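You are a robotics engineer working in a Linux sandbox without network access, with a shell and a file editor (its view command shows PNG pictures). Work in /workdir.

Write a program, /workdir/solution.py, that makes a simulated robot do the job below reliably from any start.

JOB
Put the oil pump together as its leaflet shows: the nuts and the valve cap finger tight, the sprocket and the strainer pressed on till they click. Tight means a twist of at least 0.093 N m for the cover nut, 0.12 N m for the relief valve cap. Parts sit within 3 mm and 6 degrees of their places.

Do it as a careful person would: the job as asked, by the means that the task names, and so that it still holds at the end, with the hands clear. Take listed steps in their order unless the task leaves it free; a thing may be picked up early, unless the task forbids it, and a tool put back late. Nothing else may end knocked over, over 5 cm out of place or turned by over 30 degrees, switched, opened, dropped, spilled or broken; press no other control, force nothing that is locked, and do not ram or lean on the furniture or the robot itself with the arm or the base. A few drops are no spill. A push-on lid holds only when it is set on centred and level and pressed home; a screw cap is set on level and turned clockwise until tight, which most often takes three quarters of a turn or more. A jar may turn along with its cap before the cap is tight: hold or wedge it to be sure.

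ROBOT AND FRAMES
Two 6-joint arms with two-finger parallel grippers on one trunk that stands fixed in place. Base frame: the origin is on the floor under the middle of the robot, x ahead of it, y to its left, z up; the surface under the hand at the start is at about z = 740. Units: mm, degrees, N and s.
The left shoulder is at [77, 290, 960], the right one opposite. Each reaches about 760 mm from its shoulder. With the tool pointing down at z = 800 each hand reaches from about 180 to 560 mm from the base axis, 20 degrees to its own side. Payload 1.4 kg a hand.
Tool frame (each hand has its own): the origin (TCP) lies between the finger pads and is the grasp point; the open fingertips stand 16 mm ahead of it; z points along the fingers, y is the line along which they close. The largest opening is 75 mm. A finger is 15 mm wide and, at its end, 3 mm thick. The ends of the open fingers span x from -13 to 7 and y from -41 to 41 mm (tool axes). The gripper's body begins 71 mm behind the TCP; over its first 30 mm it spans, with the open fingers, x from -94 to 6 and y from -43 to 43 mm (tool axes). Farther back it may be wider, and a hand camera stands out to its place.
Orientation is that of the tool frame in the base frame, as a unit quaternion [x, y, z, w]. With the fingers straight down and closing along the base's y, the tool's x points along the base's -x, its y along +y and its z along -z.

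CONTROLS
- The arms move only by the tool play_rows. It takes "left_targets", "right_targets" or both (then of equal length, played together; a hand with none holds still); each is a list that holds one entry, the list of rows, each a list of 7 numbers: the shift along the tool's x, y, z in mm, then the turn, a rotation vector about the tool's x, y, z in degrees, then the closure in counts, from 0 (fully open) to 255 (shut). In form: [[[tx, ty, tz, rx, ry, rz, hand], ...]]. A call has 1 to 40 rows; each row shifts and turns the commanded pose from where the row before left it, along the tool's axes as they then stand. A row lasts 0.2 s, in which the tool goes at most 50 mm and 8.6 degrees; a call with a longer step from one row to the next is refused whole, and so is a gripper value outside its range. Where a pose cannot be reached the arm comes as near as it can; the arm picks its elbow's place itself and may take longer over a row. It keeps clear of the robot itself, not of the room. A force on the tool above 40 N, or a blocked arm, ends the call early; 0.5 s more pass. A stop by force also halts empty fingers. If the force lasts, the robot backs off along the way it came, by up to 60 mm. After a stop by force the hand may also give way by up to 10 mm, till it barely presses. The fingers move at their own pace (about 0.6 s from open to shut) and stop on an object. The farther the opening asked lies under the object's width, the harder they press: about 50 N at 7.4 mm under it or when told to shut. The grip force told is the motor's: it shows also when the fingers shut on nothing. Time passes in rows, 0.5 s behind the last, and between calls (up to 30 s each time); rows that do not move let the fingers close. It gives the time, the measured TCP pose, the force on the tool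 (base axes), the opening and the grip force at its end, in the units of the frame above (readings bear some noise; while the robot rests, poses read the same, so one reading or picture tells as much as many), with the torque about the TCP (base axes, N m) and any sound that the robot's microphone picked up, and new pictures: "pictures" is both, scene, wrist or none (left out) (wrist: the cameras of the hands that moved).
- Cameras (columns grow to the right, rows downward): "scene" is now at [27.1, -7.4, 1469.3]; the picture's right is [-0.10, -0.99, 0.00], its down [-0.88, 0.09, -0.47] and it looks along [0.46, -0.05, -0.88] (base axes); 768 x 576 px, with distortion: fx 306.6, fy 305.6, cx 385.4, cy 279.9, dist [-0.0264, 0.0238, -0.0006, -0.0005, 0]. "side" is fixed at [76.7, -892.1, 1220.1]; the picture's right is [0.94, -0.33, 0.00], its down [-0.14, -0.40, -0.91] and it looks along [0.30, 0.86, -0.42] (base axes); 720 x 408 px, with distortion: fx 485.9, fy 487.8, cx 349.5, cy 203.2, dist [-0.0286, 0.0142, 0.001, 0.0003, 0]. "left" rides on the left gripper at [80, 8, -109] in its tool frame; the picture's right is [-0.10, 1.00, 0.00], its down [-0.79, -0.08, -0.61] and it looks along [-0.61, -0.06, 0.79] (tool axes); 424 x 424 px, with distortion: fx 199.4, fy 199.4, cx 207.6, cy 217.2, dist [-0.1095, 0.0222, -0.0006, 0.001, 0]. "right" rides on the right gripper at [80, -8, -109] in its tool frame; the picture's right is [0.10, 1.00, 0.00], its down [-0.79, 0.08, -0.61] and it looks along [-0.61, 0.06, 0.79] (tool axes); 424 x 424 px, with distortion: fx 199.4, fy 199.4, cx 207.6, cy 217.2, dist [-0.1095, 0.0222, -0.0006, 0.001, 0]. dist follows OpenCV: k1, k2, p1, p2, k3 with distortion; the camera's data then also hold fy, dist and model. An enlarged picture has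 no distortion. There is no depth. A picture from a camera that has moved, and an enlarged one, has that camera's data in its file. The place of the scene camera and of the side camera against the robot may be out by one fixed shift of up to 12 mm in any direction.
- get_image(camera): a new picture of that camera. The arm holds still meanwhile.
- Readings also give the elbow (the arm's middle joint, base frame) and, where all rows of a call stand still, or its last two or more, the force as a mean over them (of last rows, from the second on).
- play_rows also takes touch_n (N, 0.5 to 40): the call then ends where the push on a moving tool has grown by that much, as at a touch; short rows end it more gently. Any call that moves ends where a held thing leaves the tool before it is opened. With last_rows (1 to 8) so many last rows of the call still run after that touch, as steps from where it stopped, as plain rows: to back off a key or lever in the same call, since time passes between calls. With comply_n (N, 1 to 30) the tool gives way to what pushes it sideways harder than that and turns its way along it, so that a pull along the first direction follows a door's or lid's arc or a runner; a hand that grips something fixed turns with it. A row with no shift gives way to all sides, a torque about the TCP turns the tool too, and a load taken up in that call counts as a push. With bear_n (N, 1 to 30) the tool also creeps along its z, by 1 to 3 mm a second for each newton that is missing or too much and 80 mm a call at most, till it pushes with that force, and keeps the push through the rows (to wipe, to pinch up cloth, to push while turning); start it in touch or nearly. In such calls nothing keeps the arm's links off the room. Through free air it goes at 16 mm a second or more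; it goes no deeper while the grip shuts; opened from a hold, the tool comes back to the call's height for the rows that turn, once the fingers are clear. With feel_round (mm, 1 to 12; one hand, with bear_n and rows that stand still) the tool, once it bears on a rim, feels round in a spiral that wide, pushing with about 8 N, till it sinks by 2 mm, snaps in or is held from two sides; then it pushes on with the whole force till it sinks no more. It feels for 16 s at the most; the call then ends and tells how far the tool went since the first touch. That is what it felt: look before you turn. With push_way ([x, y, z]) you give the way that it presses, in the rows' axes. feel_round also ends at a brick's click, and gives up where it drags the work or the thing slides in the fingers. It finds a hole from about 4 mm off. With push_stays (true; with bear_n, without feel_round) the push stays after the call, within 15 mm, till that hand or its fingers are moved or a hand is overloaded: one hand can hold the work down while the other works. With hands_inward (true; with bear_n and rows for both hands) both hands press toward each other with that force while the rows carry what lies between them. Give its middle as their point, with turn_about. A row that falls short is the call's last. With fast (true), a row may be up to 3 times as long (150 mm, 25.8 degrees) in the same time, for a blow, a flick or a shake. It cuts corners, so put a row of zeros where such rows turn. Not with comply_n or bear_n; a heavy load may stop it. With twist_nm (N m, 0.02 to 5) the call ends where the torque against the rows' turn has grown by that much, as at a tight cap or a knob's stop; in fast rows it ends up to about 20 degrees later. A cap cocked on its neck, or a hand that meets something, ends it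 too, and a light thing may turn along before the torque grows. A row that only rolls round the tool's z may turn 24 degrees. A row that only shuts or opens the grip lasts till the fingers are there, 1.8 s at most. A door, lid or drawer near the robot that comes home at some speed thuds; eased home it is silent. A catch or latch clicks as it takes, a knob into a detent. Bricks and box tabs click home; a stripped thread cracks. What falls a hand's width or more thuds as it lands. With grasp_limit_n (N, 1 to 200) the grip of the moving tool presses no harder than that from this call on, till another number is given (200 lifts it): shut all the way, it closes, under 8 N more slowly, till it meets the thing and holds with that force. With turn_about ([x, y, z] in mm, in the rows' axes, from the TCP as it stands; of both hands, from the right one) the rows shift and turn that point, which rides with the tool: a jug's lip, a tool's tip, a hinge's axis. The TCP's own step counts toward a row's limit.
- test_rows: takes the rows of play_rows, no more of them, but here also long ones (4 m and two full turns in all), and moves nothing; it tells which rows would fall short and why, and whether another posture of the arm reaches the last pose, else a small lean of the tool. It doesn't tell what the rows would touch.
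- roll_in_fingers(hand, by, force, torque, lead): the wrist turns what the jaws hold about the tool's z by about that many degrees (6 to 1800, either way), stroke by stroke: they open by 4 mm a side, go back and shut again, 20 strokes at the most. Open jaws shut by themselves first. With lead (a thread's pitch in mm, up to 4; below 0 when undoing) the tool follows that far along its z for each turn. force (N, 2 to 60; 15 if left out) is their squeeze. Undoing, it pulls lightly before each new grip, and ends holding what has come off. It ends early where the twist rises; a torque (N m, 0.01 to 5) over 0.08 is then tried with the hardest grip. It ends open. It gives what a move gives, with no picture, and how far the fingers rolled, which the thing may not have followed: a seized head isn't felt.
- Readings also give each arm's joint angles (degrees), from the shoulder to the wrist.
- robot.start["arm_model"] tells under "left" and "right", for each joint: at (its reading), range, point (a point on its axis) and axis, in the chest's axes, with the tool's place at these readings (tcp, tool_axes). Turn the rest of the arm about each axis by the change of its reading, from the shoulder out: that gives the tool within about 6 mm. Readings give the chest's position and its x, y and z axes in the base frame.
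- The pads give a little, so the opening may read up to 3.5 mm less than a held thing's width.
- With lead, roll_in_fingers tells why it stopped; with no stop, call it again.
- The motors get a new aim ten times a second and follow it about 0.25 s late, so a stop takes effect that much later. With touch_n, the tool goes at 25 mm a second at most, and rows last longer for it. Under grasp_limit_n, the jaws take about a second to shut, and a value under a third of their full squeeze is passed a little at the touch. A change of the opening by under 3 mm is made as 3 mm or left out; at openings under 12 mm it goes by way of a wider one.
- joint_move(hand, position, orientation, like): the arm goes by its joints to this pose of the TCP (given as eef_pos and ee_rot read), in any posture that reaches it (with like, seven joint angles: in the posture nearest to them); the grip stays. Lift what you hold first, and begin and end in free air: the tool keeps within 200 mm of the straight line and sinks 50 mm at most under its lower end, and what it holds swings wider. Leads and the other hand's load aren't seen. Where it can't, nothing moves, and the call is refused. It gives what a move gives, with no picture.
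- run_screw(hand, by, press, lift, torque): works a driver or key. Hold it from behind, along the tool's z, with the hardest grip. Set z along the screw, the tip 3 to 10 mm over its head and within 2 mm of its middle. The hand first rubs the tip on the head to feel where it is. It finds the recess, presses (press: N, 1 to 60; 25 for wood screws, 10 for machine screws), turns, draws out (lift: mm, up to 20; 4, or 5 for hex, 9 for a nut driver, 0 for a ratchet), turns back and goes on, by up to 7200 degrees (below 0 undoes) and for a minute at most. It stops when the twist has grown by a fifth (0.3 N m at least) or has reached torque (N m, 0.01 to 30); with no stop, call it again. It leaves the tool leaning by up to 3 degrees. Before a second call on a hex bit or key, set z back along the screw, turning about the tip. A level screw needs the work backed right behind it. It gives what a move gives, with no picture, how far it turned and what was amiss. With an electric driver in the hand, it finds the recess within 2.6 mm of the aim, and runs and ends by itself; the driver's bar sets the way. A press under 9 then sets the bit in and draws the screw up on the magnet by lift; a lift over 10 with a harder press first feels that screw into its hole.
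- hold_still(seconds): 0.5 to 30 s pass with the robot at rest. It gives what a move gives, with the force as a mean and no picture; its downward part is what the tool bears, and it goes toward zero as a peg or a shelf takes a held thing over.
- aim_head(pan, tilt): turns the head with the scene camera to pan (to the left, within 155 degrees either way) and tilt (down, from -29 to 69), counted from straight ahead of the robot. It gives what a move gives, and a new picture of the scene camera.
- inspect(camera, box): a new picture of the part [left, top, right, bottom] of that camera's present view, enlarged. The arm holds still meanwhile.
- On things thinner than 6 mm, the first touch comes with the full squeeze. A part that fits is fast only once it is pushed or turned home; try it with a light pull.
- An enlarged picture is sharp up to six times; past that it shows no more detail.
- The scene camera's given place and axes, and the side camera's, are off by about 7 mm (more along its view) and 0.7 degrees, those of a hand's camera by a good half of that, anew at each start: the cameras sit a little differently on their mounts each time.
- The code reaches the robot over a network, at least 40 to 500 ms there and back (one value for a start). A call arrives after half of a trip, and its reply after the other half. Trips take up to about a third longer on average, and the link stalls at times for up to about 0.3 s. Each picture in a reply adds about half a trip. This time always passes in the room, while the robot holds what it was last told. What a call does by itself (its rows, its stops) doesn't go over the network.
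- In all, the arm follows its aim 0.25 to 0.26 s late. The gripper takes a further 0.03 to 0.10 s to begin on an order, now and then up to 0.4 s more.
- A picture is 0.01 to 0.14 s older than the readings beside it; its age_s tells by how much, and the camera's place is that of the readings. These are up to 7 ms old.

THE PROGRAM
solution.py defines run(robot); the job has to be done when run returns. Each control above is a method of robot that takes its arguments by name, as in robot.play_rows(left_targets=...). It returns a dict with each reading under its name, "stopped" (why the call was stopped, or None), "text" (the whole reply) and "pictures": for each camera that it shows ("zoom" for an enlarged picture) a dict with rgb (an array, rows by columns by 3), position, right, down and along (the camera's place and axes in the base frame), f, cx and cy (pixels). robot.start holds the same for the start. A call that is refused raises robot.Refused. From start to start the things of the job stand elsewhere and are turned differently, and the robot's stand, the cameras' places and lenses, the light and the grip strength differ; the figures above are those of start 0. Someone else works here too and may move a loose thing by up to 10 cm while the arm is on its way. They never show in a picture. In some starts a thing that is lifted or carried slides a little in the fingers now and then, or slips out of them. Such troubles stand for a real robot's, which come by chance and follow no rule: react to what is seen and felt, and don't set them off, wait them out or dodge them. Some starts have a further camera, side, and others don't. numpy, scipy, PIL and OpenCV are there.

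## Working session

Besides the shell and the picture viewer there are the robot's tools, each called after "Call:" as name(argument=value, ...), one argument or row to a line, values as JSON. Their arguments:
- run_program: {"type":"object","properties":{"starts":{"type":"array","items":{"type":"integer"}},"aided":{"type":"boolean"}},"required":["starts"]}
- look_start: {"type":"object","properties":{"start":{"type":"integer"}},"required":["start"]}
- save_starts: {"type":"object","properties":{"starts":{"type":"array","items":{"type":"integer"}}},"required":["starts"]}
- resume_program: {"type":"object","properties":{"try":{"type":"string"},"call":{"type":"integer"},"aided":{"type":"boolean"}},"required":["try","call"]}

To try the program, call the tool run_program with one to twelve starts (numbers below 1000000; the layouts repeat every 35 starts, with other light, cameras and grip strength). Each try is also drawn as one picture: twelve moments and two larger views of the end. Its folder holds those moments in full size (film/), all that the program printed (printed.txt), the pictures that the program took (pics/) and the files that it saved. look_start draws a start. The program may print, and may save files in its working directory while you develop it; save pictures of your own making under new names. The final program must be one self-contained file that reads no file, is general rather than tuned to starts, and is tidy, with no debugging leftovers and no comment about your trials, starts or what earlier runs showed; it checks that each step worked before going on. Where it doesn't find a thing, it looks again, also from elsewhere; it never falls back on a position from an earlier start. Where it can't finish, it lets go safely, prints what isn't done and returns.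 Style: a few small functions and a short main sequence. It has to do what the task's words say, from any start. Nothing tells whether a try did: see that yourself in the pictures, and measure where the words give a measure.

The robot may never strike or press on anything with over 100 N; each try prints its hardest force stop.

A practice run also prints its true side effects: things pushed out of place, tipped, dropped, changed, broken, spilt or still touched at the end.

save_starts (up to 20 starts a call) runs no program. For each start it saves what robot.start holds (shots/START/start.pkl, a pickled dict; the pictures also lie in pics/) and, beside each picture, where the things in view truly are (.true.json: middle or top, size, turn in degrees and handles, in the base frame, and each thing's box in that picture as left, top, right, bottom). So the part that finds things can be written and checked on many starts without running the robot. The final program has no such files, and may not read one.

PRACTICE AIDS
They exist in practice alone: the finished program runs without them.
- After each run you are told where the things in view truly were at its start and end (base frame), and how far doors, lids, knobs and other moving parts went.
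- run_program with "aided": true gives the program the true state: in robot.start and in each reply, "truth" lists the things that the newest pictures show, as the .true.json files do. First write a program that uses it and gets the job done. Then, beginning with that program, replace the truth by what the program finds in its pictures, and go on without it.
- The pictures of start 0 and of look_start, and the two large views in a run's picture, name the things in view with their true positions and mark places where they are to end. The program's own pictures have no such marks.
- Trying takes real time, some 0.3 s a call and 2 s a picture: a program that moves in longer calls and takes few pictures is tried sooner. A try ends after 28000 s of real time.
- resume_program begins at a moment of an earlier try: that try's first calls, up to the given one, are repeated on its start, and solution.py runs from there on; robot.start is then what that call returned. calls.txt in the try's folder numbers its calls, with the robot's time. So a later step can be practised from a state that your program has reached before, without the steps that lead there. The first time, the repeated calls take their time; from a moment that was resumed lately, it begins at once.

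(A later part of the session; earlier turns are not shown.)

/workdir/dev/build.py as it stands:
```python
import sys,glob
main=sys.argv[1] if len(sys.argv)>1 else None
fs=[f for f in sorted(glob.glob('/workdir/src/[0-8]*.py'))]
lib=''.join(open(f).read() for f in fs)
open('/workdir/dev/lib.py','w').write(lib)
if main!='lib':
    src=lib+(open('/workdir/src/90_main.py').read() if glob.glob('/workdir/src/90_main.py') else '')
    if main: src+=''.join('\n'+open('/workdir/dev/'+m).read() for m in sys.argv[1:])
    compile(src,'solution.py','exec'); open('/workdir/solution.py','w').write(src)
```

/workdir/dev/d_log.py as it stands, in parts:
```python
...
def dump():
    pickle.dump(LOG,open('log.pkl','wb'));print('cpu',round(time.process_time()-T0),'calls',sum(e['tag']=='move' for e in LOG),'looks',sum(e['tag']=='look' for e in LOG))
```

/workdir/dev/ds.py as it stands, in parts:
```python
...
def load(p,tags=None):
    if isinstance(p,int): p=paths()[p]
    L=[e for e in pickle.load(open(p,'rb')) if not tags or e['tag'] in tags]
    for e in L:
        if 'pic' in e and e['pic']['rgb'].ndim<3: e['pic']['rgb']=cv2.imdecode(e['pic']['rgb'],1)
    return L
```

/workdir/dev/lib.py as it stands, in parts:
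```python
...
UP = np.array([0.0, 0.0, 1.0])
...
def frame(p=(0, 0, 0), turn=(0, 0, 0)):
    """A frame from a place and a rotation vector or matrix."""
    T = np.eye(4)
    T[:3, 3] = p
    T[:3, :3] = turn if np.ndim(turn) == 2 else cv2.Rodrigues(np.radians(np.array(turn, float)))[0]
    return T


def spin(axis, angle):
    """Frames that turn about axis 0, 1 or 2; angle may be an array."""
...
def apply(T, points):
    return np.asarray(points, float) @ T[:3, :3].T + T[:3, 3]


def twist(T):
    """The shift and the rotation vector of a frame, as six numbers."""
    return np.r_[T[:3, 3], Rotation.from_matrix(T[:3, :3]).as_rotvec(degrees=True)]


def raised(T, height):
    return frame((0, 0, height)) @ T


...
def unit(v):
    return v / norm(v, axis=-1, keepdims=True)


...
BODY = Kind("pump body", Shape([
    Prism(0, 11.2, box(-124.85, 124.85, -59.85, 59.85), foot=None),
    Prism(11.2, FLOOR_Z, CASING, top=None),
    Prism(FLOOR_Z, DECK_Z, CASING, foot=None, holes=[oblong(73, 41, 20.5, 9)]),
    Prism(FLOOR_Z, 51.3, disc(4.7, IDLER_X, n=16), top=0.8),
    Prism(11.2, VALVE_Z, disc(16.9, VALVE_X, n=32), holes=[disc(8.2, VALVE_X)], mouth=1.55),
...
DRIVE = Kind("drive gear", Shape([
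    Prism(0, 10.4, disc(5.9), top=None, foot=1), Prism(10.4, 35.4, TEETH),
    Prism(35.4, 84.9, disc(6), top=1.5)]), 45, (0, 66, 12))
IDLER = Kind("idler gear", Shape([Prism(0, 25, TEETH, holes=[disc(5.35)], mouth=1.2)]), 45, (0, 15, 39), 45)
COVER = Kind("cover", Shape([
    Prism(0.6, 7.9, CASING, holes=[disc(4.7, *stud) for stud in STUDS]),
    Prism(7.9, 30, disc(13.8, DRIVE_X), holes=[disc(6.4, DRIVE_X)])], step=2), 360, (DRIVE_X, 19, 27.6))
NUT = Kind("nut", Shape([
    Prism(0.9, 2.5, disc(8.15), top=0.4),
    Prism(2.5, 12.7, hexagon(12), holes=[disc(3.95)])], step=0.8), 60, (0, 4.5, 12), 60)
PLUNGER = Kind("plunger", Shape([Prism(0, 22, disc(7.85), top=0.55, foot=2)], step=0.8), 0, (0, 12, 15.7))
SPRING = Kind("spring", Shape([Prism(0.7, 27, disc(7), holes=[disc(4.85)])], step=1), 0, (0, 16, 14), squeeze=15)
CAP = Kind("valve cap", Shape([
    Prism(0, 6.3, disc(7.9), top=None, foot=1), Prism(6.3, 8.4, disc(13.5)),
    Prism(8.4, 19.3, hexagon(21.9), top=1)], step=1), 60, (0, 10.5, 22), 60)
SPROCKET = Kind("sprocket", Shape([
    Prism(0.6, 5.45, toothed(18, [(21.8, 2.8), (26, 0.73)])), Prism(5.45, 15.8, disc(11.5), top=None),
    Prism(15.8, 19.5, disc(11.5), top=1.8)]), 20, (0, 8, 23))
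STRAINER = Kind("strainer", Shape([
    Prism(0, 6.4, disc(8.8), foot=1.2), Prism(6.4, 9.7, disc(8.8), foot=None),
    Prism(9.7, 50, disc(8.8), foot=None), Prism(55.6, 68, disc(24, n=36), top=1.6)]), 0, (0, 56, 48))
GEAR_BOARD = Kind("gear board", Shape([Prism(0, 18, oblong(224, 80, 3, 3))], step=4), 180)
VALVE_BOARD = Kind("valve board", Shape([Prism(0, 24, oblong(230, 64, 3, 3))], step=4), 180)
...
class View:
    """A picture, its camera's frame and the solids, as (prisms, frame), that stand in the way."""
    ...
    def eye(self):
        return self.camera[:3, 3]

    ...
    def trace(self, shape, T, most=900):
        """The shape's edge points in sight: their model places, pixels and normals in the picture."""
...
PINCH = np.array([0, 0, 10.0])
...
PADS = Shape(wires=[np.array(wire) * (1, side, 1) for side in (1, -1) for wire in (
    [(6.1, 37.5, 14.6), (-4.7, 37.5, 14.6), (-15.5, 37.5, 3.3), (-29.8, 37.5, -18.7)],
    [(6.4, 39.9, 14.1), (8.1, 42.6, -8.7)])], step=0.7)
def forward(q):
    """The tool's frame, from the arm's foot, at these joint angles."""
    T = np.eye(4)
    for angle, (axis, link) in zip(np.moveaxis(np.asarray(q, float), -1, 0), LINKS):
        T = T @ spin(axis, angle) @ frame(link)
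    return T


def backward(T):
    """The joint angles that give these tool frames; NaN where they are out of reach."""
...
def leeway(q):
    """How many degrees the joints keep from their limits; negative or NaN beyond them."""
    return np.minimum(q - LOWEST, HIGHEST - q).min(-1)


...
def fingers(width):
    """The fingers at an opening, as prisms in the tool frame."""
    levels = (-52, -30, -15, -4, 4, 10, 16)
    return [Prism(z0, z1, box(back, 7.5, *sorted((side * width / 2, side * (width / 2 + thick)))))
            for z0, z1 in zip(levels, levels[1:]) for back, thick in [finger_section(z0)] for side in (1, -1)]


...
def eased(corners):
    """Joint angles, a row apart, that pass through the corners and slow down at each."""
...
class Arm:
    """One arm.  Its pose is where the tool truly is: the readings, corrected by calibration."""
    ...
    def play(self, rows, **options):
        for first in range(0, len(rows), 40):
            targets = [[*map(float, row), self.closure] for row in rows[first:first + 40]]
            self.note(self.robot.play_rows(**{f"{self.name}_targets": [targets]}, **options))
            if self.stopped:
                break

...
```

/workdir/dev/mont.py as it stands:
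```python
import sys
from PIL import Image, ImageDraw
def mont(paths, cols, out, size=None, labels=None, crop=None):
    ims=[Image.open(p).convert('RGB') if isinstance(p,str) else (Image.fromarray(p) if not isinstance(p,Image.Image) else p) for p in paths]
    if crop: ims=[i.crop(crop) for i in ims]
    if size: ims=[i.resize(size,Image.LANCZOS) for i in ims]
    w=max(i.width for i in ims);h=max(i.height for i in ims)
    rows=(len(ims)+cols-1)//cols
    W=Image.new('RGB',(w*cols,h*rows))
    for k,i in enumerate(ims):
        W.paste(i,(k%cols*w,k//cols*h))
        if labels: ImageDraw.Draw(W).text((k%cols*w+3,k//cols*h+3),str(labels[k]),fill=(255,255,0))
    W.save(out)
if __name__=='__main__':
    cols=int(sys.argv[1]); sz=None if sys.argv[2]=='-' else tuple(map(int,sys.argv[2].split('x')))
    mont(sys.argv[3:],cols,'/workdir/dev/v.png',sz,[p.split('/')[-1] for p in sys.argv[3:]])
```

Call:
run_program(
  starts=[8,13,19],
  aided=true,
)

```text
start 8: the program ran to its end; ended at 193 s after 59 calls; force stops 0; side effects: none; picture: runs/011_start8/film.png
truly, at the start (base frame, mm): oil pump body middle [402.0, 15.0, 776.0], turned -159.0 degrees; drive gear middle [255.0, 308.0, 782.0], turned -55.0 degrees; idler gear middle [335.0, 221.0, 753.0], turned 18.0 degrees; pump cover middle [215.0, 196.0, 755.0], turned 176.0 degrees; relief plunger middle [315.0, -332.0, 748.0], turned -92.0 degrees; relief spring middle [289.0, -199.0, 754.0], turned -145.0 degrees; cover nut middle [227.0, -92.0, 746.0], turned -60.0 degrees; cover nut middle [566.0, -65.0, 746.0], turned 155.0 degrees; cover nut middle [349.0, -192.0, 746.0], turned -25.0 degrees; drive sprocket middle [396.0, 404.0, 750.0], turned 29.0 degrees; relief valve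 cap middle [222.0, -372.0, 749.0], turned -174.0 degrees; pickup strainer middle [424.0, -166.0, 757.0], turned 63.0 degrees; valve board middle [383.0, -359.0, 752.0], turned -81.0 degrees; gear board middle [424.0, 256.0, 749.0], turned -88.0 degrees
truly, at the end (base frame, mm): oil pump body middle [402.0, 15.0, 776.0], turned -159.0 degrees; drive gear middle [255.0, 308.0, 782.0], turned -55.0 degrees; idler gear middle [335.0, 221.0, 753.0], turned 18.0 degrees; pump cover middle [215.0, 196.0, 755.0], turned 176.0 degrees; relief plunger middle [315.0, -332.0, 748.0], turned -92.0 degrees; relief spring middle [289.0, -199.0, 754.0], turned -145.0 degrees; cover nut middle [227.0, -92.0, 746.0], turned -60.0 degrees; cover nut middle [566.0, -65.0, 746.0], turned 155.0 degrees; cover nut middle [349.0, -192.0, 746.0], turned -25.0 degrees; drive sprocket middle [396.0, 404.0, 750.0], turned 29.0 degrees; pickup strainer middle [424.0, -166.0, 757.0], turned 63.0 degrees; gear board middle [424.0, 256.0, 749.0], turned -88.0 degrees; oil pump leaflet middle [732.0, -40.0, 873.0], turned -90.0 degrees
left cal [1.5 0.4 0.2 1.8 1.  1.8 0.8 0.6] off [-0.4  0.2  1.2 -0.7  0.6  1. ] mag 1.0007 mount [-5.6 -1.2  1.9]
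TROUBLE the right hand's camera could not be calibrated
cpu 4 calls 31 looks 25

start 13: the program ran to its end; ended at 111 s after 34 calls; force stops 0; side effects: none; picture: runs/011_start13/film.png
truly, at the start (base frame, mm): oil pump body middle [340.0, 59.0, 776.0], turned 44.0 degrees; drive gear middle [563.0, 297.0, 782.0], turned -161.0 degrees; idler gear middle [380.0, 231.0, 753.0], turned 4.0 degrees; pump cover middle [330.0, 397.0, 755.0], turned 41.0 degrees; relief plunger middle [275.0, -320.0, 751.0], turned 95.0 degrees; relief spring middle [575.0, 118.0, 754.0], turned 1.0 degrees; cover nut middle [528.0, -46.0, 746.0], turned 23.0 degrees; cover nut middle [564.0, -123.0, 746.0], turned 64.0 degrees; cover nut middle [370.0, -149.0, 746.0], turned 126.0 degrees; drive sprocket middle [457.0, 250.0, 761.0], turned 83.0 degrees; relief valve cap middle [579.0, 81.0, 749.0], turned -72.0 degrees; pickup strainer middle [440.0, -339.0, 757.0], turned -148.0 degrees; gear board middle [466.0, 376.0, 749.0], turned -89.0 degrees; valve board middle [464.0, -214.0, 752.0], turned -75.0 degrees
truly, at the end (base frame, mm): oil pump body middle [340.0, 59.0, 776.0], turned 44.0 degrees; drive gear middle [563.0, 297.0, 782.0], turned -161.0 degrees; idler gear middle [380.0, 231.0, 753.0], turned 4.0 degrees; pump cover middle [330.0, 397.0, 755.0], turned 41.0 degrees; relief plunger middle [275.0, -320.0, 751.0], turned 95.0 degrees; relief spring middle [575.0, 118.0, 754.0], turned 1.0 degrees; cover nut middle [528.0, -46.0, 746.0], turned 23.0 degrees; cover nut middle [564.0, -123.0, 746.0], turned 64.0 degrees; cover nut middle [370.0, -149.0, 746.0], turned 126.0 degrees; drive sprocket middle [457.0, 250.0, 761.0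], turned 83.0 degrees; relief valve cap middle [579.0, 81.0, 749.0], turned -72.0 degrees; pickup strainer middle [440.0, -339.0, 757.0], turned -148.0 degrees; gear board middle [466.0, 376.0, 749.0], turned -89.0 degrees; valve board middle [464.0, -214.0, 752.0], turned -75.0 degrees; oil pump leaflet middle [736.0, 151.0, 873.0], turned -95.0 degrees; brake pad box right front ear middle [-124.0, -517.0, 741.0], turned to -0.0 degrees (shut 90.0, open 0.0)
truly, parts that move: brake pad box right front ear turns from 90 (shut) to 0 (open) degrees: -0 at the start, -0 to -0 on the way, -0 at the end; brake pad box inner wall turns from 90 (shut) to 0 (open) degrees: 0 at the start, 0 to 0 on the way, 0 at the end
TROUBLE the left hand's camera could not be calibrated
cpu 2 calls 15 looks 16

start 19: the program ran to its end; ended at 266 s after 95 calls; force stops 0; side effects: none; picture: runs/011_start19/film.png
truly, at the start (base frame, mm): oil pump body middle [431.0, -23.0, 776.0], turned -88.0 degrees; drive gear middle [561.0, 221.0, 782.0], turned 157.0 degrees; idler gear middle [397.0, 395.0, 753.0], turned 108.0 degrees; pump cover middle [354.0, 258.0, 755.0], turned -80.0 degrees; relief plunger middle [538.0, -275.0, 751.0], turned 105.0 degrees; relief spring middle [578.0, -405.0, 754.0], turned -60.0 degrees; cover nut middle [235.0, -49.0, 746.0], turned -141.0 degrees; cover nut middle [578.0, -214.0, 746.0], turned -117.0 degrees; cover nut middle [373.0, -301.0, 746.0], turned 20.0 degrees; drive sprocket middle [555.0, -41.0, 750.0], turned 175.0 degrees; relief valve cap middle [358.0, -264.0, 749.0], turned 28.0 degrees; pickup strainer middle [327.0, -183.0, 757.0], turned 73.0 degrees; gear board middle [474.0, 275.0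, 749.0], turned -85.0 degrees; valve board middle [477.0, -320.0, 752.0], turned -90.0 degrees
truly, at the end (base frame, mm): oil pump body middle [431.0, -23.0, 776.0], turned -88.0 degrees; drive gear middle [431.0, -7.0, 798.0], turned 121.0 degrees; idler gear middle [397.0, 395.0, 753.0], turned 108.0 degrees; pump cover middle [354.0, 258.0, 755.0], turned -80.0 degrees; relief plunger middle [538.0, -275.0, 751.0], turned 105.0 degrees; relief spring middle [578.0, -405.0, 754.0], turned -60.0 degrees; cover nut middle [235.0, -49.0, 746.0], turned -141.0 degrees; cover nut middle [578.0, -214.0, 746.0], turned -117.0 degrees; cover nut middle [373.0, -301.0, 746.0], turned 20.0 degrees; drive sprocket middle [555.0, -41.0, 750.0], turned 175.0 degrees; relief valve cap middle [358.0, -264.0, 749.0], turned 28.0 degrees; pickup strainer middle [327.0, -183.0, 757.0], turned 73.0 degrees; gear board middle [474.0, 275.0, 749.0], turned -85.0 degrees; valve board middle [477.0, -320.0, 752.0], turned -90.0 degrees; oil pump leaflet middle [755.0, -126.0, 873.0], turned -85.0 degrees
left cal [1.1 1.1 1.5 0.4 0.  1.8 0.7 2.1] off [-0.4 -0.   0.9 -2.5 -1.4 -1.2] mag 1.0003 mount [ 3.2 -0.2 -2.6]
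right cal [1.5 0.7 0.6 0.8 0.4 0.3 1.8 0.8] off [ 0.6 -0.1  0.7 -2.8  1.6  3.3] mag 1.0029 mount [ 3.9 -0.9 -5.2]
drive gear left
  over: at [-17.9  -0.5  41.3] tilt 0.1 F [4.7, -2.8, -0.8] w 11.2 
  36: at [-16.6  -1.2  40.7] tilt 0.2 F [-0.1, -1.3, 1.0] w 11.2 
  28: at [-16.9   1.9  39.8] tilt 0.6 F [-1.0, -0.4, 5.4] w 11.2 
  23: at [-7.5  8.3 36.7] tilt 2.7 F [-0.7, 0.7, 7.2] w 11.2 
  15.9: at [-4.3 12.9 21.9] tilt 3.5 F [-0.9, 0.0, 0.1] w 11.2 stopped in row 3 (left hand): the force on the tool changed by as much as was asked; the commanded pose now lies on the row's line, as far along as the tool got
  bear: at [-4.4 12.9 21.4] tilt 3.4 F [-1.3, 0.3, 3.1] w 11.2 
TROUBLE the drive gear is not where it was
cpu 5 calls 67 looks 26
```

```bash
cd /workdir; export OPENBLAS_NUM_THREADS=1; cat > dev/lg.py <<'E'
from lib import *
import sys,pickle,glob
sys.path.insert(0,'/workdir/dev')
from mont import mont
np.set_printoptions(precision=1,suppress=True,linewidth=200)
KINDS={'oil pump body':BODY,'drive gear':DRIVE,'idler gear':IDLER,'pump cover':COVER,'relief plunger':PLUNGER,'relief spring':SPRING,'cover nut':NUT,'drive sprocket':SPROCKET,'relief valve cap':CAP,'pickup strainer':STRAINER,'gear board':GEAR_BOARD,'valve board':VALVE_BOARD}
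SH={k:v.shape for k,v in KINDS.items()};SH['pads']=PADS
def runs(n): return {int(p.split('start')[1].split('/')[0]):p for p in sorted(glob.glob(f'/workdir/runs/{int(n):03d}_start*/log.pkl'))}
def log(n,s): return pickle.load(open(runs(n)[int(s)],'rb'))
def view(e):
    C=e['camera'];v=View(dict(rgb=cv2.imdecode(e['jpg'],1),right=C[:3,0],down=C[:3,1],along=C[:3,2],position=C[:3,3],f=e['focal'][0],fy=e['focal'][1],cx=e['centre'][0],cy=e['centre'][1]),C)
    v.screens=[(SH[n].prisms if n else fingers(e['w']),T) for n,T in e['screens'] if n or 'pose' in e];return v
def overlay(e,size=424,raw=False,guess=False):
    v=view(e);k=size/v.rgb.shape[1];im=cv2.resize(v.rgb,None,fx=k,fy=k,interpolation=cv2.INTER_CUBIC)
    for name,G,sc,T in [] if raw else e['fits']:
        if name not in SH: continue
        if name=='pads': v.screens=[]
        for P,col in [(G,(255,0,255))]*guess+[(T,(0,255,0))]:
            for p in v.trace(SH[name],P,500)[1]: cv2.circle(im,tuple(int(round(c)) for c in ((p+.5)*k-.5)*8),4,col,-1,cv2.LINE_AA,3)
    return im
def looks(L,idx,cols=4,size=424,**k):
    mont([overlay(L[i],size,**k) for i in idx],cols,'/workdir/dev/v.png',None,[f"{i} {L[i]['by'][-1]} "+' '.join(f"{f[2]:.2f}" for f in L[i]['fits']) for i in idx])
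def table(L,a=0,b=None,short=False):
    for i,e in list(enumerate(L))[a:b]:
        if e['tag']=='say': print(i,e['text'])
        elif e['tag']=='look': print(i,'LOOK',e['by'][-1],[(f[0],round(f[2],2),str(twist(frame(-apply(f[1],SH[f[0]].middle))@f[3]@inv(f[1])@frame(apply(f[1],SH[f[0]].middle))))) for f in e['fits'] if f[0] in SH][:3])
        elif e['tag']=='move' and not short: print(i,e['hand'][0],'/'.join(x for x in e['by'][-5:] if x not in('play','follow','note'))[-24:],apply(e['pose'],PINCH),*(('err',apply(e['pose'],PINCH)-apply(e['wantpose'],PINCH),np.round(100*(e['q']-e['want'])).astype(int)) if 'want' in e else ()),'F',np.array(e['F']),'w',e['w'],(e['stopped'] or '')[:90],e['extra'] or '')
if __name__=='__main__':
    L=log(sys.argv[2],sys.argv[3]);A=[int(x) for x in sys.argv[4:]]
    if sys.argv[1]=='t': table(L,*A)
    elif sys.argv[1]=='s': table(L,*A,short=True)
    else:
        idx=[i for i,e in list(enumerate(L))[slice(*A) if len(A)==2 else slice(None)] if e['tag']=='look'] if len(A) in(0,2) else A
        looks(L,idx,cols=min(len(idx),5 if len(idx)>8 else 4),size=380 if len(idx)>8 else 424,raw=sys.argv[1]=='r',guess=sys.argv[1]=='g')
E
cd dev; python3 build.py lib; python3 lg.py t 11 19 44; python3 lg.py s 11 13 0 12; python3 - <<'E'
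from lg import *
L=log(11,19);L2=log(11,13)
L=L+L2[:8]
looks(L,[i for i,e in enumerate(L) if e['tag']=='look' and i>46][:10],5,380)
E
```

```text
44 r calibrate/travel [455.  -35.6 892.4] err [1.8 0.5 2.8] [  4 -56  27 -59  19  25] F [0.  0.9 0.3] w 75.0  {"right joints allow a turn about the tool's z of": [20.0, -60.0]}
45 LOOK calibrate [('oil pump body', 0.66, '[ 2.3 -0.8  0.9  0.4 -0.5 -0.2]')]
46 r calibrate/travel [399.3 -43.4 906.9] err [-2.  -0.8 -2.9] [ 2 22  9 50 -3 45] F [ 0.6 -0.1 -0.6] w 75.0  {"right joints allow a turn about the tool's z of": [0.0, -230.0]}
47 LOOK calibrate [('oil pump body', 0.68, '[-0.4  1.1 -0.   0.1 -0.3  0.2]')]
48 r park/travel [ 173.7 -398.7 1012.8] F [ 0.7  0.7 -0.3] w 75.0  {"right joints allow a turn about the tool's z of": [80.0, -80.0]}
49 r park/travel [ 168.  -399.3 1014.3] err [ 2.  -0.8  1.1] [ 25  33 -45  -5   9  38] F [ 0.1 -0.7 -0.4] w 75.0  {"right joints allow a turn about the tool's z of": [70.0, -70.0]}
50 right cal [1.5 0.7 0.6 0.8 0.4 0.3 1.8 0.8] off [ 0.6 -0.1  0.7 -2.8  1.6  3.3] mag 1.0029 mount [ 3.9 -0.9 -5.2]
51 plan drive gear left final=True cost 1.8 lean 16>16 q [-8. 56. 58. 52.  2.  0.] [-39.  47.  70.  48.   3.   5.] 0.0s
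52 l bring/take/open_to [ 161.2  392.6 1009.2] F [-0.4  0.9  0. ] w 75.0  {"left joints allow a turn about the tool's z of": [70.0, -70.0]}
53 l hover/travel [544.3 262.  922.1] F [-3.9  0.3 -0.9] w 75.0  {"left joints allow a turn about the tool's z of": [120.0, -120.0]}
54 l hover/travel [564.3 222.7 895.5] err [3.3 1.7 2.7] [  18   40 -129   35  -10   36] F [-0.9  0.3 -0.3] w 75.0  {"left joints allow a turn about the tool's z of": [120.0, -120.0]}
55 LOOK spot [('drive gear', 0.62, '[ 1.8 -0.6 -0.   0.1 -0.3 -0.2]')]
56 l settle/slide [560.2 220.3 841.6] err [-2.5  0.  -1.2] [ -5 -44 105 -37  -4  -5] F [-1.2  0.2  1. ] w 75.0  {"left joints allow a turn about the tool's z of": [120.0, -120.0]}
57 l settle/slide [563.  220.7 842.9] err [0.4 0.4 0.1] [   0   65 -129  100  -13    1] F [-1.5  1.   0. ] w 75.0  {"left joints allow a turn about the tool's z of": [120.0, -120.0]}
58 l bring/take/open_to [562.8 221.  842.4] F [-1.1  0.3  0.2] w 22.4  {"left joints allow a turn about the tool's z of": [120.0, -120.0]}
59 LOOK spot [('drive gear', 0.62, '[ 0.2  0.9 -0.   0.2 -0.2 -0. ]')]
60 l settle/slide [563.1 221.2 825.9] err [ 0.4  0.  -0.8] [  10  -63  143 -137   29   13] F [1.8 0.  0.4] w 22.4  {"left joints allow a turn about the tool's z of": [120.0, -120.0]}
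61 l settle/slide [562.8 220.4 828.1] err [ 0.1 -0.7  1.4] [-13   4 -40  39 -20 -15] F [-0.9  0.6 -0.3] w 22.4  {"left joints allow a turn about the tool's z of": [120.0, -120.0]}
62 l settle/slide [561.7 223.2 824.2] err [-1.   2.1 -2.5] [ 15   6  42 -22 -10  24] F [-7.4  1.5 -0.5] w 22.4  {"left joints allow a turn about the tool's z of": [120.0, -120.0]}
63 l settle/slide [563.3 219.2 829.5] err [ 0.6 -2.   2.8] [ -19   19 -101   83    4   -1] F [-0.9  0.3 -1. ] w 22.4  {"left joints allow a turn about the tool's z of": [120.0, -120.0]}
64 l settle/slide [563.5 221.3 825.4] err [ 0.8  0.2 -1.3] [  6   0  33 -54   4 -11] F [ 1.1 -1.4 -0.1] w 22.4  {"left joints allow a turn about the tool's z of": [120.0, -120.0]}
65 l settle/slide [562.9 220.9 812.8] err [ 0.2 -0.3  0.1] [ -9 -21  38 -37 -19   0] F [-0.7  0.7  1. ] w 22.4  {"left joints allow a turn about the tool's z of": [120.0, -120.0]}
66 l bring/take/open_to [562.8 221.1 811.5] F [-0.2  0.8  0.8] w 11.2  {"left joints allow a turn about the tool's z of": [120.0, -120.0]}
67 l take/slide [558.6 222.6 829.6] err [-4.1  1.5 -6.9] [  8 117 -76 120   2  21] F [ 0.7 -0.1 -2.2] w 11.2  {"left joints allow a turn about the tool's z of": [120.0, -120.0]}
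68 LOOK regard [('drive gear', 0.6, '[-0.3 -0.1 -0.1 -0.2 -0.3  0. ]')]
69 l hover/travel [429.1  -7.  871.7] err [-1.7  0.4 -2.9] [-29  35  -2  25 -58  -9] F [-0.9  1.  -1.8] w 11.2  {"left joints allow a turn about the tool's z of": [110.0, -120.0]}
70 LOOK regard [('drive gear', 0.59, '[-0.  -0.  -0.  -0.   0.1  0.2]')]
71 LOOK aim [('oil pump body', 0.66, '[ 1.4 -0.4  0.2 -0.2 -0.2 -0. ]')]
72 l settle/slide [434.5  -6.4 861.9] err [2.7 1.  1.6] [ 30 -44  48 -68   4   6] F [-0.3 -0.8 -0.8] w 11.2  {"left joints allow a turn about the tool's z of": [110.0, -120.0]}
73 l settle/slide [432.   -7.7 862.8] err [ 0.1 -0.3  2.5] [ -1 -23 -15  20   1  -2] F [-0.1  0.1 -2.2] w 11.2  {"left joints allow a turn about the tool's z of": [110.0, -120.0]}
74 l settle/slide [431.9  -7.3 857.5] err [ 0.1  0.1 -2.8] [  2  32   4 -18  -1 -13] F [ 0.2  0.5 -1.6] w 11.2  {"left joints allow a turn about the tool's z of": [110.0, -120.0]}
75 l settle/slide [430.6  -7.  859.5] err [-1.3  0.4 -0.8] [-6 -8 30 -3  0  5] F [ 1.2 -0.9 -2.4] w 11.2  {"left joints allow a turn about the tool's z of": [110.0, -120.0]}
76 l settle/slide [433.1  -7.3 863.2] err [1.2 0.1 3. ] [  8  10 -86  73  -4   8] F [-0.1  1.  -1.9] w 11.2  {"left joints allow a turn about the tool's z of": [110.0, -120.0]}
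77 LOOK regard [('drive gear', 0.62, '[ 0.1  0.   0.   0.  -0.1  0. ]')]
78 LOOK aim [('oil pump body', 0.66, '[ 1.6  0.2  0.6 -0.1 -0.5  0.1]')]
79 l settle/slide [431.4  -8.  856.8] err [-0.3 -1.  -1. ] [ -9  -3  30 -42   5  -2] F [ 0.9 -0.6 -1.9] w 11.2  {"left joints allow a turn about the tool's z of": [110.0, -120.0]}
80 l settle/slide [432.5  -6.3 858.9] err [0.8 0.8 1.1] [  5   6 -36  36 -24  -9] F [ 0.7  1.1 -2.3] w 11.2  {"left joints allow a turn about the tool's z of": [110.0, -120.0]}
81 l settle/slide [431.7  -7.9 856.6] err [ 0.  -0.9 -1.2] [ -2  -3  34 -51  19   8] F [ 1.1 -0.9 -2.2] w 11.2  {"left joints allow a turn about the tool's z of": [110.0, -120.0]}
82 l settle/slide [431.5  -6.6 859.4] err [-0.2  0.4  1.7] [  4   7 -53  67   8  13] F [ 0.2  0.5 -2.4] w 11.2  {"left joints allow a turn about the tool's z of": [110.0, -120.0]}
83 l settle/slide [431.7  -7.5 856.8] err [-0.1 -0.5 -1. ] [ -6  -5  32 -40  -6  -8] F [ 1.5 -0.6 -1.2] w 11.2  {"left joints allow a turn about the tool's z of": [110.0, -120.0]}
84 l settle/slide [431.   -6.2 853.5] err [-0.7  0.8 -1.2] [ 4  1 25 -4  7 12] F [-0.8  0.3 -1.9] w 11.2  {"left joints allow a turn about the tool's z of": [110.0, -120.0]}
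85 l settle/slide [432.3  -7.5 854.4] err [ 0.5 -0.4 -0.4] [  0   5   1 -19  -8 -27] F [-0.9  0.8 -1.9] w 11.2  {"left joints allow a turn about the tool's z of": [110.0, -120.0]}
86 l settle/slide [431.2  -6.8 855.5] err [-0.5  0.3  0.7] [  3 -10   2  16  15  10] F [-0.4  0.2 -2.2] w 11.2  {"left joints allow a turn about the tool's z of": [110.0, -120.0]}
87 l settle/slide [433.1  -8.2 855.9] err [ 1.4 -1.1  1.1] [-15  -2 -18 -19 -37  13] F [-0.8  1.2 -1.8] w 11.2  {"left joints allow a turn about the tool's z of": [110.0, -120.0]}
88 l settle/slide [430.4  -5.5 852.9] err [-1.4  1.6 -1.9] [ 15  12  18  20  27 -15] F [ 4.7 -2.8 -0.8] w 11.2  {"left joints allow a turn about the tool's z of": [110.0, -120.0]}
89 drive gear left
90   over: at [-17.9  -0.5  41.3] tilt 0.1 F [4.7, -2.8, -0.8] w 11.2 
91 l slide [429.4  -6.9 852.3] err [-2.4  0.1  4.1] [-14 -34 -40 105   8   6] F [-0.1 -1.3  1. ] w 11.2  {"left joints allow a turn about the tool's z of": [110.0, -120.0]}
92   36: at [-16.6  -1.2  40.7] tilt 0.2 F [-0.1, -1.3, 1.0] w 11.2 
93 l slide [431.9  -6.2 851.4] err [ 0.2  0.9 11.2] [  10  -80 -117  184   -5  -17] F [-1.  -0.4  5.4] w 11.2  {"left joints allow a turn about the tool's z of": [110.0, -120.0]}
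94   28: at [-16.9   1.9  39.8] tilt 0.6 F [-1.0, -0.4, 5.4] w 11.2 
95 l slide [436.7 -13.5 848.2] err [ 4.9 -6.5 13.1] [ -16 -116  -70  -39   17   12] F [-0.7  0.7  7.2] w 11.2  {"left joints allow a turn about the tool's z of": [110.0, -120.0]}
96   23: at [-7.5  8.3 36.7] tilt 2.7 F [-0.7, 0.7, 7.2] w 11.2 
97 l slide [440.6 -16.1 833.4] err [ 8.8 -9.   5.3] [ -16  -45   -4 -257    5   17] F [-0.9  0.   0.1] w 11.2 stopped in row 3 (left hand): the force on the tool changed by as much as was asked; the c {"left joints allow a turn about the tool's z of": [110.0, -120.0], 'stopped in row 3 (left hand)': "the force on the tool changed by as much as was asked; the commanded pose now lies on the row's line, as far along as the tool got"}
98   15.9: at [-4.3 12.9 21.9] tilt 3.5 F [-0.9, 0.0, 0.1] w 11.2 stopped in row 3 (left hand): the force on the tool changed by as much as was asked; the commanded pose now lies on the row's line, as far along as the tool got
99 l  [440.7 -16.1 832.9] F [-1.3  0.3  3.1] w 11.2  {"left joints allow a turn about the tool's z of": [110.0, -120.0]}
100   bear: at [-4.4 12.9 21.4] tilt 3.4 F [-1.3, 0.3, 3.1] w 11.2 
101 l let_go/open_to [440.3 -16.5 833.4] F [ 0.1 -0.5 -0.4] w 21.2  {"left joints allow a turn about the tool's z of": [110.0, -120.0]}
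102 l let_go/slide [443.2 -17.5 867.4] err [ 3. -1. -6.] [ 11  87 -15 -82   0  11] F [ 0.4  0.4 -0.4] w 21.2  {"left joints allow a turn about the tool's z of": [110.0, -120.0]}
103 LOOK spot [('drive gear', 0.24, '[ 7.1 -4.9  0.  -1.5  1.2 30.7]')]
104 TROUBLE the drive gear is not where it was
7 LOOK calibrate [('pads', 0.31, '[ 0.6  2.8  5.   1.6 -1.3  0.6]')]
8 LOOK calibrate [('oil pump body', 0.73, '[-10.5   0.2  -6.   -2.4   2.9   0. ]')]
10 LOOK calibrate [('pads', 0.3, '[-1.3  5.3  0.8  2.1  0.5  0.3]')]
11 LOOK calibrate [('oil pump body', 0.56, '[-2.4 -5.1  3.1 -4.3 -0.5 -0.6]')]
```

```bash
cd /workdir; cat > dev/d_fr.py <<'E'
import pickle
def run(robot):
    a=Arm(robot,'left');OUT=[];cmd=[a.q.copy()]
    def go(path,tag,rest=2):
        T=forward([cmd[0],*path]);a.play([twist(inv(x)@y) for x,y in zip(T,T[1:])]+[np.zeros(6)]*rest);cmd[0]=np.array(path[-1]);OUT.append((tag,cmd[0],a.q.copy()))
    for q0 in (np.array([-8,40,62,60,2,0.]),np.array([-20,20,105,55,0,30.])):
        go(eased([cmd[0],q0]),'start');go([q0],'still');go([q0],'still')
        for s in [1]*10+[-1]*20+[1]*10: go([cmd[0]+.1*s*np.array([1,1,-1,1,1,1])],'ramp')
        for s in (1,-1,-1,1): go([cmd[0]+1.2*s*np.array([1,1,-1,1,1,1])],'step')
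        for n,e in((3,0),(15,0),(10,1)):
            for dz in (-30,30):
                u=np.arange(1,n+1)/n;u=u*u*(3-2*u) if e else u
                go(backward(np.array([raised(forward(cmd[0]),dz*x) for x in u])),f'z{dz} n{n} e{e}')
        for k in range(4):
            c=q0+np.random.default_rng(k).uniform(-1,1,6)
            go([c+A*(-1)**i*np.array([.6,1,-1,1,.8,.8]) for i,A in enumerate(np.linspace(.7,0,12)) for _ in range(2)]+[c],'degauss')
    pickle.dump(OUT,open('log.pkl','wb'))
E
python3 dev/build.py d_fr.py
```

```text
(no output)
```

Call:
run_program(
  starts=[19,8],
  aided=true,
)

```text
start 19: the program ran to its end; ended at 219 s after 114 calls; force stops 0; side effects: none; picture: runs/012_start19/film.png
truly, at the start (base frame, mm): oil pump body middle [431.0, -23.0, 776.0], turned -88.0 degrees; drive gear middle [561.0, 221.0, 782.0], turned 157.0 degrees; idler gear middle [397.0, 395.0, 753.0], turned 108.0 degrees; pump cover middle [354.0, 258.0, 755.0], turned -80.0 degrees; relief plunger middle [538.0, -275.0, 751.0], turned 105.0 degrees; relief spring middle [578.0, -405.0, 754.0], turned -60.0 degrees; cover nut middle [235.0, -49.0, 746.0], turned -141.0 degrees; cover nut middle [578.0, -214.0, 746.0], turned -117.0 degrees; cover nut middle [373.0, -301.0, 746.0], turned 20.0 degrees; drive sprocket middle [555.0, -41.0, 750.0], turned 175.0 degrees; relief valve cap middle [358.0, -264.0, 749.0], turned 28.0 degrees; pickup strainer middle [327.0, -183.0, 757.0], turned 73.0 degrees; gear board middle [474.0, 275.0, 749.0], turned -85.0 degrees; valve board middle [477.0, -320.0, 752.0], turned -90.0 degrees
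truly, at the end (base frame, mm): oil pump body middle [431.0, -23.0, 776.0], turned -88.0 degrees; drive gear middle [561.0, 221.0, 782.0], turned 157.0 degrees; idler gear middle [397.0, 395.0, 753.0], turned 108.0 degrees; pump cover middle [354.0, 258.0, 755.0], turned -80.0 degrees; relief plunger middle [538.0, -275.0, 751.0], turned 105.0 degrees; relief spring middle [578.0, -405.0, 754.0], turned -60.0 degrees; cover nut middle [235.0, -49.0, 746.0], turned -141.0 degrees; cover nut middle [578.0, -214.0, 746.0], turned -117.0 degrees; cover nut middle [373.0, -301.0, 746.0], turned 20.0 degrees; drive sprocket middle [555.0, -41.0, 750.0], turned 175.0 degrees; relief valve cap middle [358.0, -264.0, 749.0], turned 28.0 degrees; pickup strainer middle [327.0, -183.0, 757.0], turned 73.0 degrees; gear board middle [474.0, 275.0, 749.0], turned -85.0 degrees; valve board middle [477.0, -320.0, 752.0], turned -90.0 degrees

start 8: the program ran to its end; ended at 211 s after 114 calls; force stops 0; side effects: none; picture: runs/012_start8/film.png
truly, at the start (base frame, mm): oil pump body middle [402.0, 15.0, 776.0], turned -159.0 degrees; drive gear middle [255.0, 308.0, 782.0], turned -55.0 degrees; idler gear middle [335.0, 221.0, 753.0], turned 18.0 degrees; pump cover middle [215.0, 196.0, 755.0], turned 176.0 degrees; relief plunger middle [315.0, -332.0, 748.0], turned -92.0 degrees; relief spring middle [289.0, -199.0, 754.0], turned -145.0 degrees; cover nut middle [227.0, -92.0, 746.0], turned -60.0 degrees; cover nut middle [566.0, -65.0, 746.0], turned 155.0 degrees; cover nut middle [349.0, -192.0, 746.0], turned -25.0 degrees; drive sprocket middle [396.0, 404.0, 750.0], turned 29.0 degrees; relief valve cap middle [222.0, -372.0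, 749.0], turned -174.0 degrees; pickup strainer middle [424.0, -166.0, 757.0], turned 63.0 degrees; valve board middle [383.0, -359.0, 752.0], turned -81.0 degrees; gear board middle [424.0, 256.0, 749.0], turned -88.0 degrees
truly, at the end (base frame, mm): oil pump body middle [402.0, 15.0, 776.0], turned -159.0 degrees; drive gear middle [255.0, 308.0, 782.0], turned -55.0 degrees; idler gear middle [335.0, 221.0, 753.0], turned 18.0 degrees; pump cover middle [215.0, 196.0, 755.0], turned 176.0 degrees; relief plunger middle [315.0, -332.0, 748.0], turned -92.0 degrees; relief spring middle [289.0, -199.0, 754.0], turned -145.0 degrees; cover nut middle [227.0, -92.0, 746.0], turned -60.0 degrees; cover nut middle [566.0, -65.0, 746.0], turned 155.0 degrees; cover nut middle [349.0, -192.0, 746.0], turned -25.0 degrees; drive sprocket middle [396.0, 404.0, 750.0], turned 29.0 degrees; relief valve cap middle [222.0, -372.0, 749.0], turned -174.0 degrees; pickup strainer middle [424.0, -166.0, 757.0], turned 63.0 degrees; gear board middle [424.0, 256.0, 749.0], turned -88.0 degrees; valve board middle [383.0, -359.0, 752.0], turned -81.0 degrees
```

```bash
cd /workdir/dev; python3 - <<'E'
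from lg import *
for s in (19,8):
  O=log(12,s);k=0
  for t,c,q in O[:57] if s==19 else O[57:]:
    k+=1
    if t!='ramp' or k%2: print(t,np.round(100*(q-c)).astype(int),forward(q)[:3,3]-forward(c)[:3,3])
E
```

```text
start [-12 -26  18  -5 -18 -17] [-0.5 -0.6  1.2]
still [-12 -26  21  -8 -18 -17] [-0.5 -0.6  1.1]
still [-11 -26  21  -8 -18 -16] [-0.5 -0.5  1.1]
ramp [-27   0 -34  35 -32 -20] [-0.3 -1.4  1.4]
ramp [-30 -33   1   2 -52 -47] [-0.2 -1.3  2.5]
ramp [-12 -66  60 -44 -11 -15] [-0.3 -0.8  2.5]
ramp [-28 -63  61 -46 -29 -31] [-0.4 -1.7  2.2]
ramp [-33 -83  84 -69 -57 -46] [-0.3 -1.4  2.7]
ramp [-12 -61  69 -44 -36 -25] [-0.6 -0.1  1.6]
ramp [  4 -40  47 -24 -17  -9] [-0.6  0.8  0.9]
ramp [  8 -14  13   4  13  16] [-0.6  0.5  0.4]
ramp [ 23   8 -14  30  31  32] [-0.5  1.3 -0.1]
ramp [ 26   8  15 -13  34  49] [ 0.1  1.5 -1.2]
ramp [ 9 34 -5  2 -6 18] [ 0.1  1.1 -2.4]
ramp [ 21  58 -37  41   1  32] [-0.3  2.  -3. ]
ramp [ 29  80 -64  65  29  39] [-0.3  1.9 -3.5]
ramp [22 31 -7  8 37 45] [-0.   1.1 -2.1]
ramp [ 27  56 -31  27  54  62] [ 0.   1.1 -3. ]
ramp [  8  35 -10   6  33  32] [-0.  -0.  -2.3]
ramp [ -6  13  20 -10  16  17] [-0.6 -0.8 -1.9]
ramp [ -4 -16  46 -15  13   4] [-1.3 -0.5 -0.9]
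ramp [ -7 -11 -12  18  -4 -11] [-0.3 -0.5  1.4]
ramp [-19 -45  35 -25 -34 -22] [-0.3 -0.8  2. ]
step [ -5 -54  52 -38 -25 -14] [-0.2  0.2  1.9]
step [  9   9  36 -11  -5  27] [-0.9  1.2 -2.4]
step [ 11  70 -52  45  11  21] [ 0.   0.7 -3.2]
step [-25 -49  71 -46 -36 -38] [-0.9 -1.2  0.6]
z-30 n3 e0 [-19 -31 -12  20 -35 -33] [-0.1 -0.9  3. ]
z30 n3 e0 [-19   1  29 -19 -43 -30] [-0.5 -0.5 -1.4]
z-30 n15 e0 [ -4 -25 -49  50 -30 -18] [0.4 0.3 4.1]
z30 n15 e0 [-12  10  10   2 -40 -24] [-0.6  0.  -1.3]
z-30 n10 e1 [-10 -19 -32  40 -42 -22] [0.  0.2 2.9]
z30 n10 e1 [ -8  11  36 -24 -39 -21] [-0.5  0.3 -2.5]
degauss [  9 -13  45 -21  15  14] [-0.8  0.5 -1. ]
degauss [  1  -4  18  -4 -16  -3] [-0.4  0.6 -0.5]
degauss [ 1 -6  1 15  0 13] [-0.6  0.2  0.3]
degauss [ -7  -5  28  -9 -24  14] [-0.7  0.4 -1. ]
start [38  6 15  5 32 -8] [-0.9  1.4 -0.9]
still [38  6 15  5 32 -8] [-0.9  1.4 -0.9]
still [38  6 15  5 32 -8] [-0.9  1.4 -0.9]
ramp [ 17  -7  11  14  23 -14] [-1.1  0.5 -0. ]
ramp [ -2 -35  42 -21  -8 -22] [-1.1  0.4  0.2]
ramp [-10 -15   2  13 -31 -40] [-0.5  0.3  0.9]
ramp [ -6  -1 -11   9  -7   0] [ 0.3 -0.2  0.5]
ramp [ -5 -16   4 -11 -27   1] [0.6 0.3 0.7]
ramp [  9   1 -14  10  -7  15] [0.7 0.6 0.5]
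ramp [ 17  29 -43  31  13  23] [1.  0.4 0.2]
ramp [ 16  18 -28  34  23  32] [0.1 0.4 0.2]
ramp [ 36  39 -47  52  43  52] [ 0.4  0.9 -0.1]
ramp [ 13  41 -26  21  20   3] [ 0.   0.1 -1.1]
ramp [ 27  33 -21  21  42  18] [-0.   0.4 -1. ]
ramp [15 28 -3 14 29 21] [-0.7  0.4 -1.3]
ramp [ 17  55 -30  46  48  32] [-1.   0.1 -1.6]
ramp [13 30 -2 13 26 29] [-0.7  0.4 -1.4]
ramp [ 30  37 -18  31  46  46] [-0.5  0.8 -1.2]
ramp [ 9 18  1 12 26 25] [-0.7  0.1 -0.9]
ramp [ 3  2 15  4 17 34] [-1.   0.3 -0.7]
ramp [-18 -18  33 -13  -3  13] [-1.2 -0.4 -0.3]
ramp [-16 -35  26  14 -25   0] [-1.4  0.4  1. ]
ramp [-15 -30   3  26 -11   1] [-0.9 -0.2  1.6]
step [  1 -62  73 -38 -15   8] [-1.4  1.1  0.4]
step [40 14 10 15 42 46] [-0.9  1.6 -1.1]
step [34 -3  6 33 57 65] [-1.2  1.1 -0.1]
step [  8 -73  42   9  13  14] [-1.6  0.7  2.2]
z-30 n3 e0 [ 24 -68  -4  50  13  14] [-0.2  1.1  3.8]
z30 n3 e0 [  7 -10  48  -3   8  12] [-2.3  1.  -1.2]
z-30 n15 e0 [  7 -49 -24  51  13  12] [ 0.3 -0.1  3.5]
z30 n15 e0 [  7  33  25 -11   7  12] [-1.3  0.7 -2.6]
z-30 n10 e1 [ 12 -29 -21  29  13  18] [0.8 0.1 2.3]
z30 n10 e1 [13 32 14  1  7 19] [-1.   1.  -2.1]
degauss [ 10  11 -10  23  16  21] [-0.4  0.4 -0.1]
degauss [ 3 -8 -4 -7 18 11] [ 0.5 -0.5  0.4]
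degauss [ 6 -4 -6 16 19 20] [-0.2 -0.1  0.4]
degauss [ 14  -8 -10  45   8   1] [-1.  1.  1.]
```

```bash
cd /workdir/dev; python3 - <<'E'
from lg import *
O=log(12,19);q0=O[2][2]
for t,c,q in O[3:36]: print(np.round(100*(c-O[2][1]))[0],np.round(100*(q-q0)).astype(int),twist(inv(forward(c))@forward(q))*[1,1,1,10,10,10])
E
grep -v '^$' ../runs/012_start19/calls.txt | sed -n '3,8p' | cut -c1-200
```

```text
10.0 [ 0  3 -5  2  0  0] [-0.2 -1.2 -1.4 -2.1 -2.2 -0.5]
20.0 [  4  47 -75  63   6  16] [-0.3 -1.5 -1.4 -2.4  0.3  0.5]
30.0 [ 19  28 -57  52   8  18] [-0.5 -0.9 -2.3 -3.4 -1.9 -0.6]
40.0 [ 21  33 -60  50   6   9] [-0.8 -1.4 -2.4 -4.3 -2.9 -1.7]
50.0 [ 36  25 -35  34  11  23] [-0.5 -0.9 -2.3 -5.  -3.8 -1.7]
60.0 [ 59  20 -22  23  67  60] [-0.6 -0.9 -2.4 -0.8 -5.  -0.1]
70.0 [ 63  43 -43  44  69  65] [-0.3 -1.2 -1.9 -1.4 -3.7 -0.2]
80.0 [ 63  43 -40  42  69  65] [-0.5 -1.8 -2.1 -2.1 -4.7 -0.2]
90.0 [ 77  44 -40  41  61  68] [-0.6 -1.  -2.3 -4.1 -5.6 -1.2]
100.0 [ 78  44 -37  39  61  69] [-0.7 -1.6 -2.5 -4.8 -6.5 -1.2]
90.0 [ 79  46 -32  44  62  70] [-0.1 -0.9 -2.  -4.  -4.4 -1.2]
80.0 [ 79  46 -32  44  62  70] [ 0.1 -0.3 -1.7 -3.3 -3.5 -1.2]
70.0 [ 75  47 -34  44  61  67] [ 0.2  0.1 -1.4 -2.6 -2.5 -1.2]
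60.0 [ 75  47 -34  44  61  67] [ 0.4  0.7 -1.1 -1.9 -1.6 -1.2]
50.0 [ 60  54 -52  54  58  64] [ 0.3  0.2 -0.9 -1.  -0.6 -0.1]
40.0 [ 59  53 -48  52  71  72] [ 0.5  0.4 -0.6  1.   0.3  0.9]
30.0 [ 58  56 -54  54  70  71] [ 0.5  0.9 -0.3  1.7  1.3  0.9]
20.0 [ 54  54 -56  57  69  67] [ 0.7  1.2 -0.2  2.4  2.2  0.9]
10.0 [ 38  37 -12  -3  52  64] [ 0.2  1.   0.8  1.9 -0.1  2.3]
0.0 [37 34 -7 -5 52 64] [0.5 1.6 1.1 2.6 0.9 2.3]
-10.0 [37 34 -7 -5 52 64] [0.6 2.2 1.4 3.3 1.8 2.3]
-20.0 [  0  40  -6 -10  -8  14] [ 0.8  1.2  2.3 -0.9  3.1  0.8]
-30.0 [ -2  38  -3 -11  -8  11] [ 1.1  1.6  2.5 -0.2  4.   0.8]
-40.0 [ -8  44 -18   9 -21   8] [ 1.5  2.   2.6 -0.5  6.2  1. ]
-50.0 [-18  46 -22  11 -13  -4] [1.5 1.5 2.9 1.3 7.1 0.9]
-60.0 [-20  46 -25  13 -13  -5] [1.7 2.  3.1 1.9 8.1 0.9]
-70.0 [-41  -5  31 -62 -25 -25] [0.2 1.  2.2 2.1 2.1 1.2]
-80.0 [-47 -23  51 -64 -25 -20] [0.9 1.1 1.9 3.  3.2 2.3]
-90.0 [-53 -21  48 -63 -27 -26] [1.  1.2 2.3 3.7 4.1 2.4]
-100.0 [-62 -18  47 -65 -28 -23] [1.1 1.2 2.8 4.5 5.2 3.5]
-90.0 [-63 -17  46 -65 -28 -24] [0.9 0.5 2.5 3.8 4.2 3.5]
-80.0 [-61 -18  49 -66 -29 -32] [0.8 0.  2.2 3.  3.2 2.3]
-70.0 [-55 -21  59 -62 -26 -27] [ 1.2 -0.2  2.   2.4  3.3  2.3]
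3 8.2 s play_rows
4 9.5 s play_rows
5 10.9 s play_rows
6 12.2 s play_rows
7 13.6 s play_rows
8 14.9 s play_rows
```

```bash
cd /workdir; cat > dev/d_fr.py <<'E'
import pickle
def run(robot):
    a=Arm(robot,'left');OUT=[];cmd=[a.q.copy()];f=np.array([.13,.27,.27,.22,.17,.17]);lag=np.zeros(6)
    rng=np.random.default_rng(int(abs(a.q).sum()*10))
    def go(path,rest=1):
        for p,q in zip([cmd[0],*path],path): lag[:]=np.clip(lag+q-p,-f,f)
        T=forward([cmd[0],*path]);a.play([twist(inv(x)@y) for x,y in zip(T,T[1:])]+[np.zeros(6)]*rest);cmd[0]=np.array(path[-1])
    for k in range(7):
        while True:
            r=rng.uniform(330,600);th=np.clip((r-450)/4.5,0,40);T=spin(2,rng.uniform(-30,0))@frame((r,0,-90))@spin(1,180-th)@spin(2,rng.uniform(-60,60)*(th<5))
            if leeway(backward(raised(T,60)))>10: break
        for var in 'ABCD':
            go(eased([cmd[0],backward(raised(T,50))+rng.normal(0,.7,6)]));go(eased([cmd[0],backward(frame((*rng.normal(0,1,2),24))@T)]))
            E=[]
            for h in (16,10,6,4,2,0,-2):
                e=apply(raised(T,h),PINCH)-apply(forward(a.q),PINCH);q=cmd[0]
                if var=='A': d=backward(frame(e)@forward(q))-q
                else:
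                    J=(forward(q+.01*np.eye(6))@[*PINCH,1]-forward(q)@[*PINCH,1])[:,:3].T/.01
                    w=np.array([.15,1,.3,1,1,0]) if var=='D' else np.array([1,1,1,1,1,0])
                    d=backward(raised(forward(q),e[2]))-q+w*(np.linalg.pinv(J*w)@(e*[1,1,0]))
                if var in 'CD': d=d+np.where(abs(d)>.015,f*np.sign(d)-lag,0)
                go([q+d/2,q+d]);E.append(apply(forward(a.q),PINCH)-apply(raised(T,h),PINCH))
            u=unit(T[:3,3]*[1,1,0]);OUT.append((var,r,np.array(E)@np.c_[u,np.cross(UP,u),UP],twist(inv(T)@forward(a.q))[3:]))
    pickle.dump(OUT,open('log.pkl','wb'))
E
python3 dev/build.py d_fr.py
```

```text
(no output)
```

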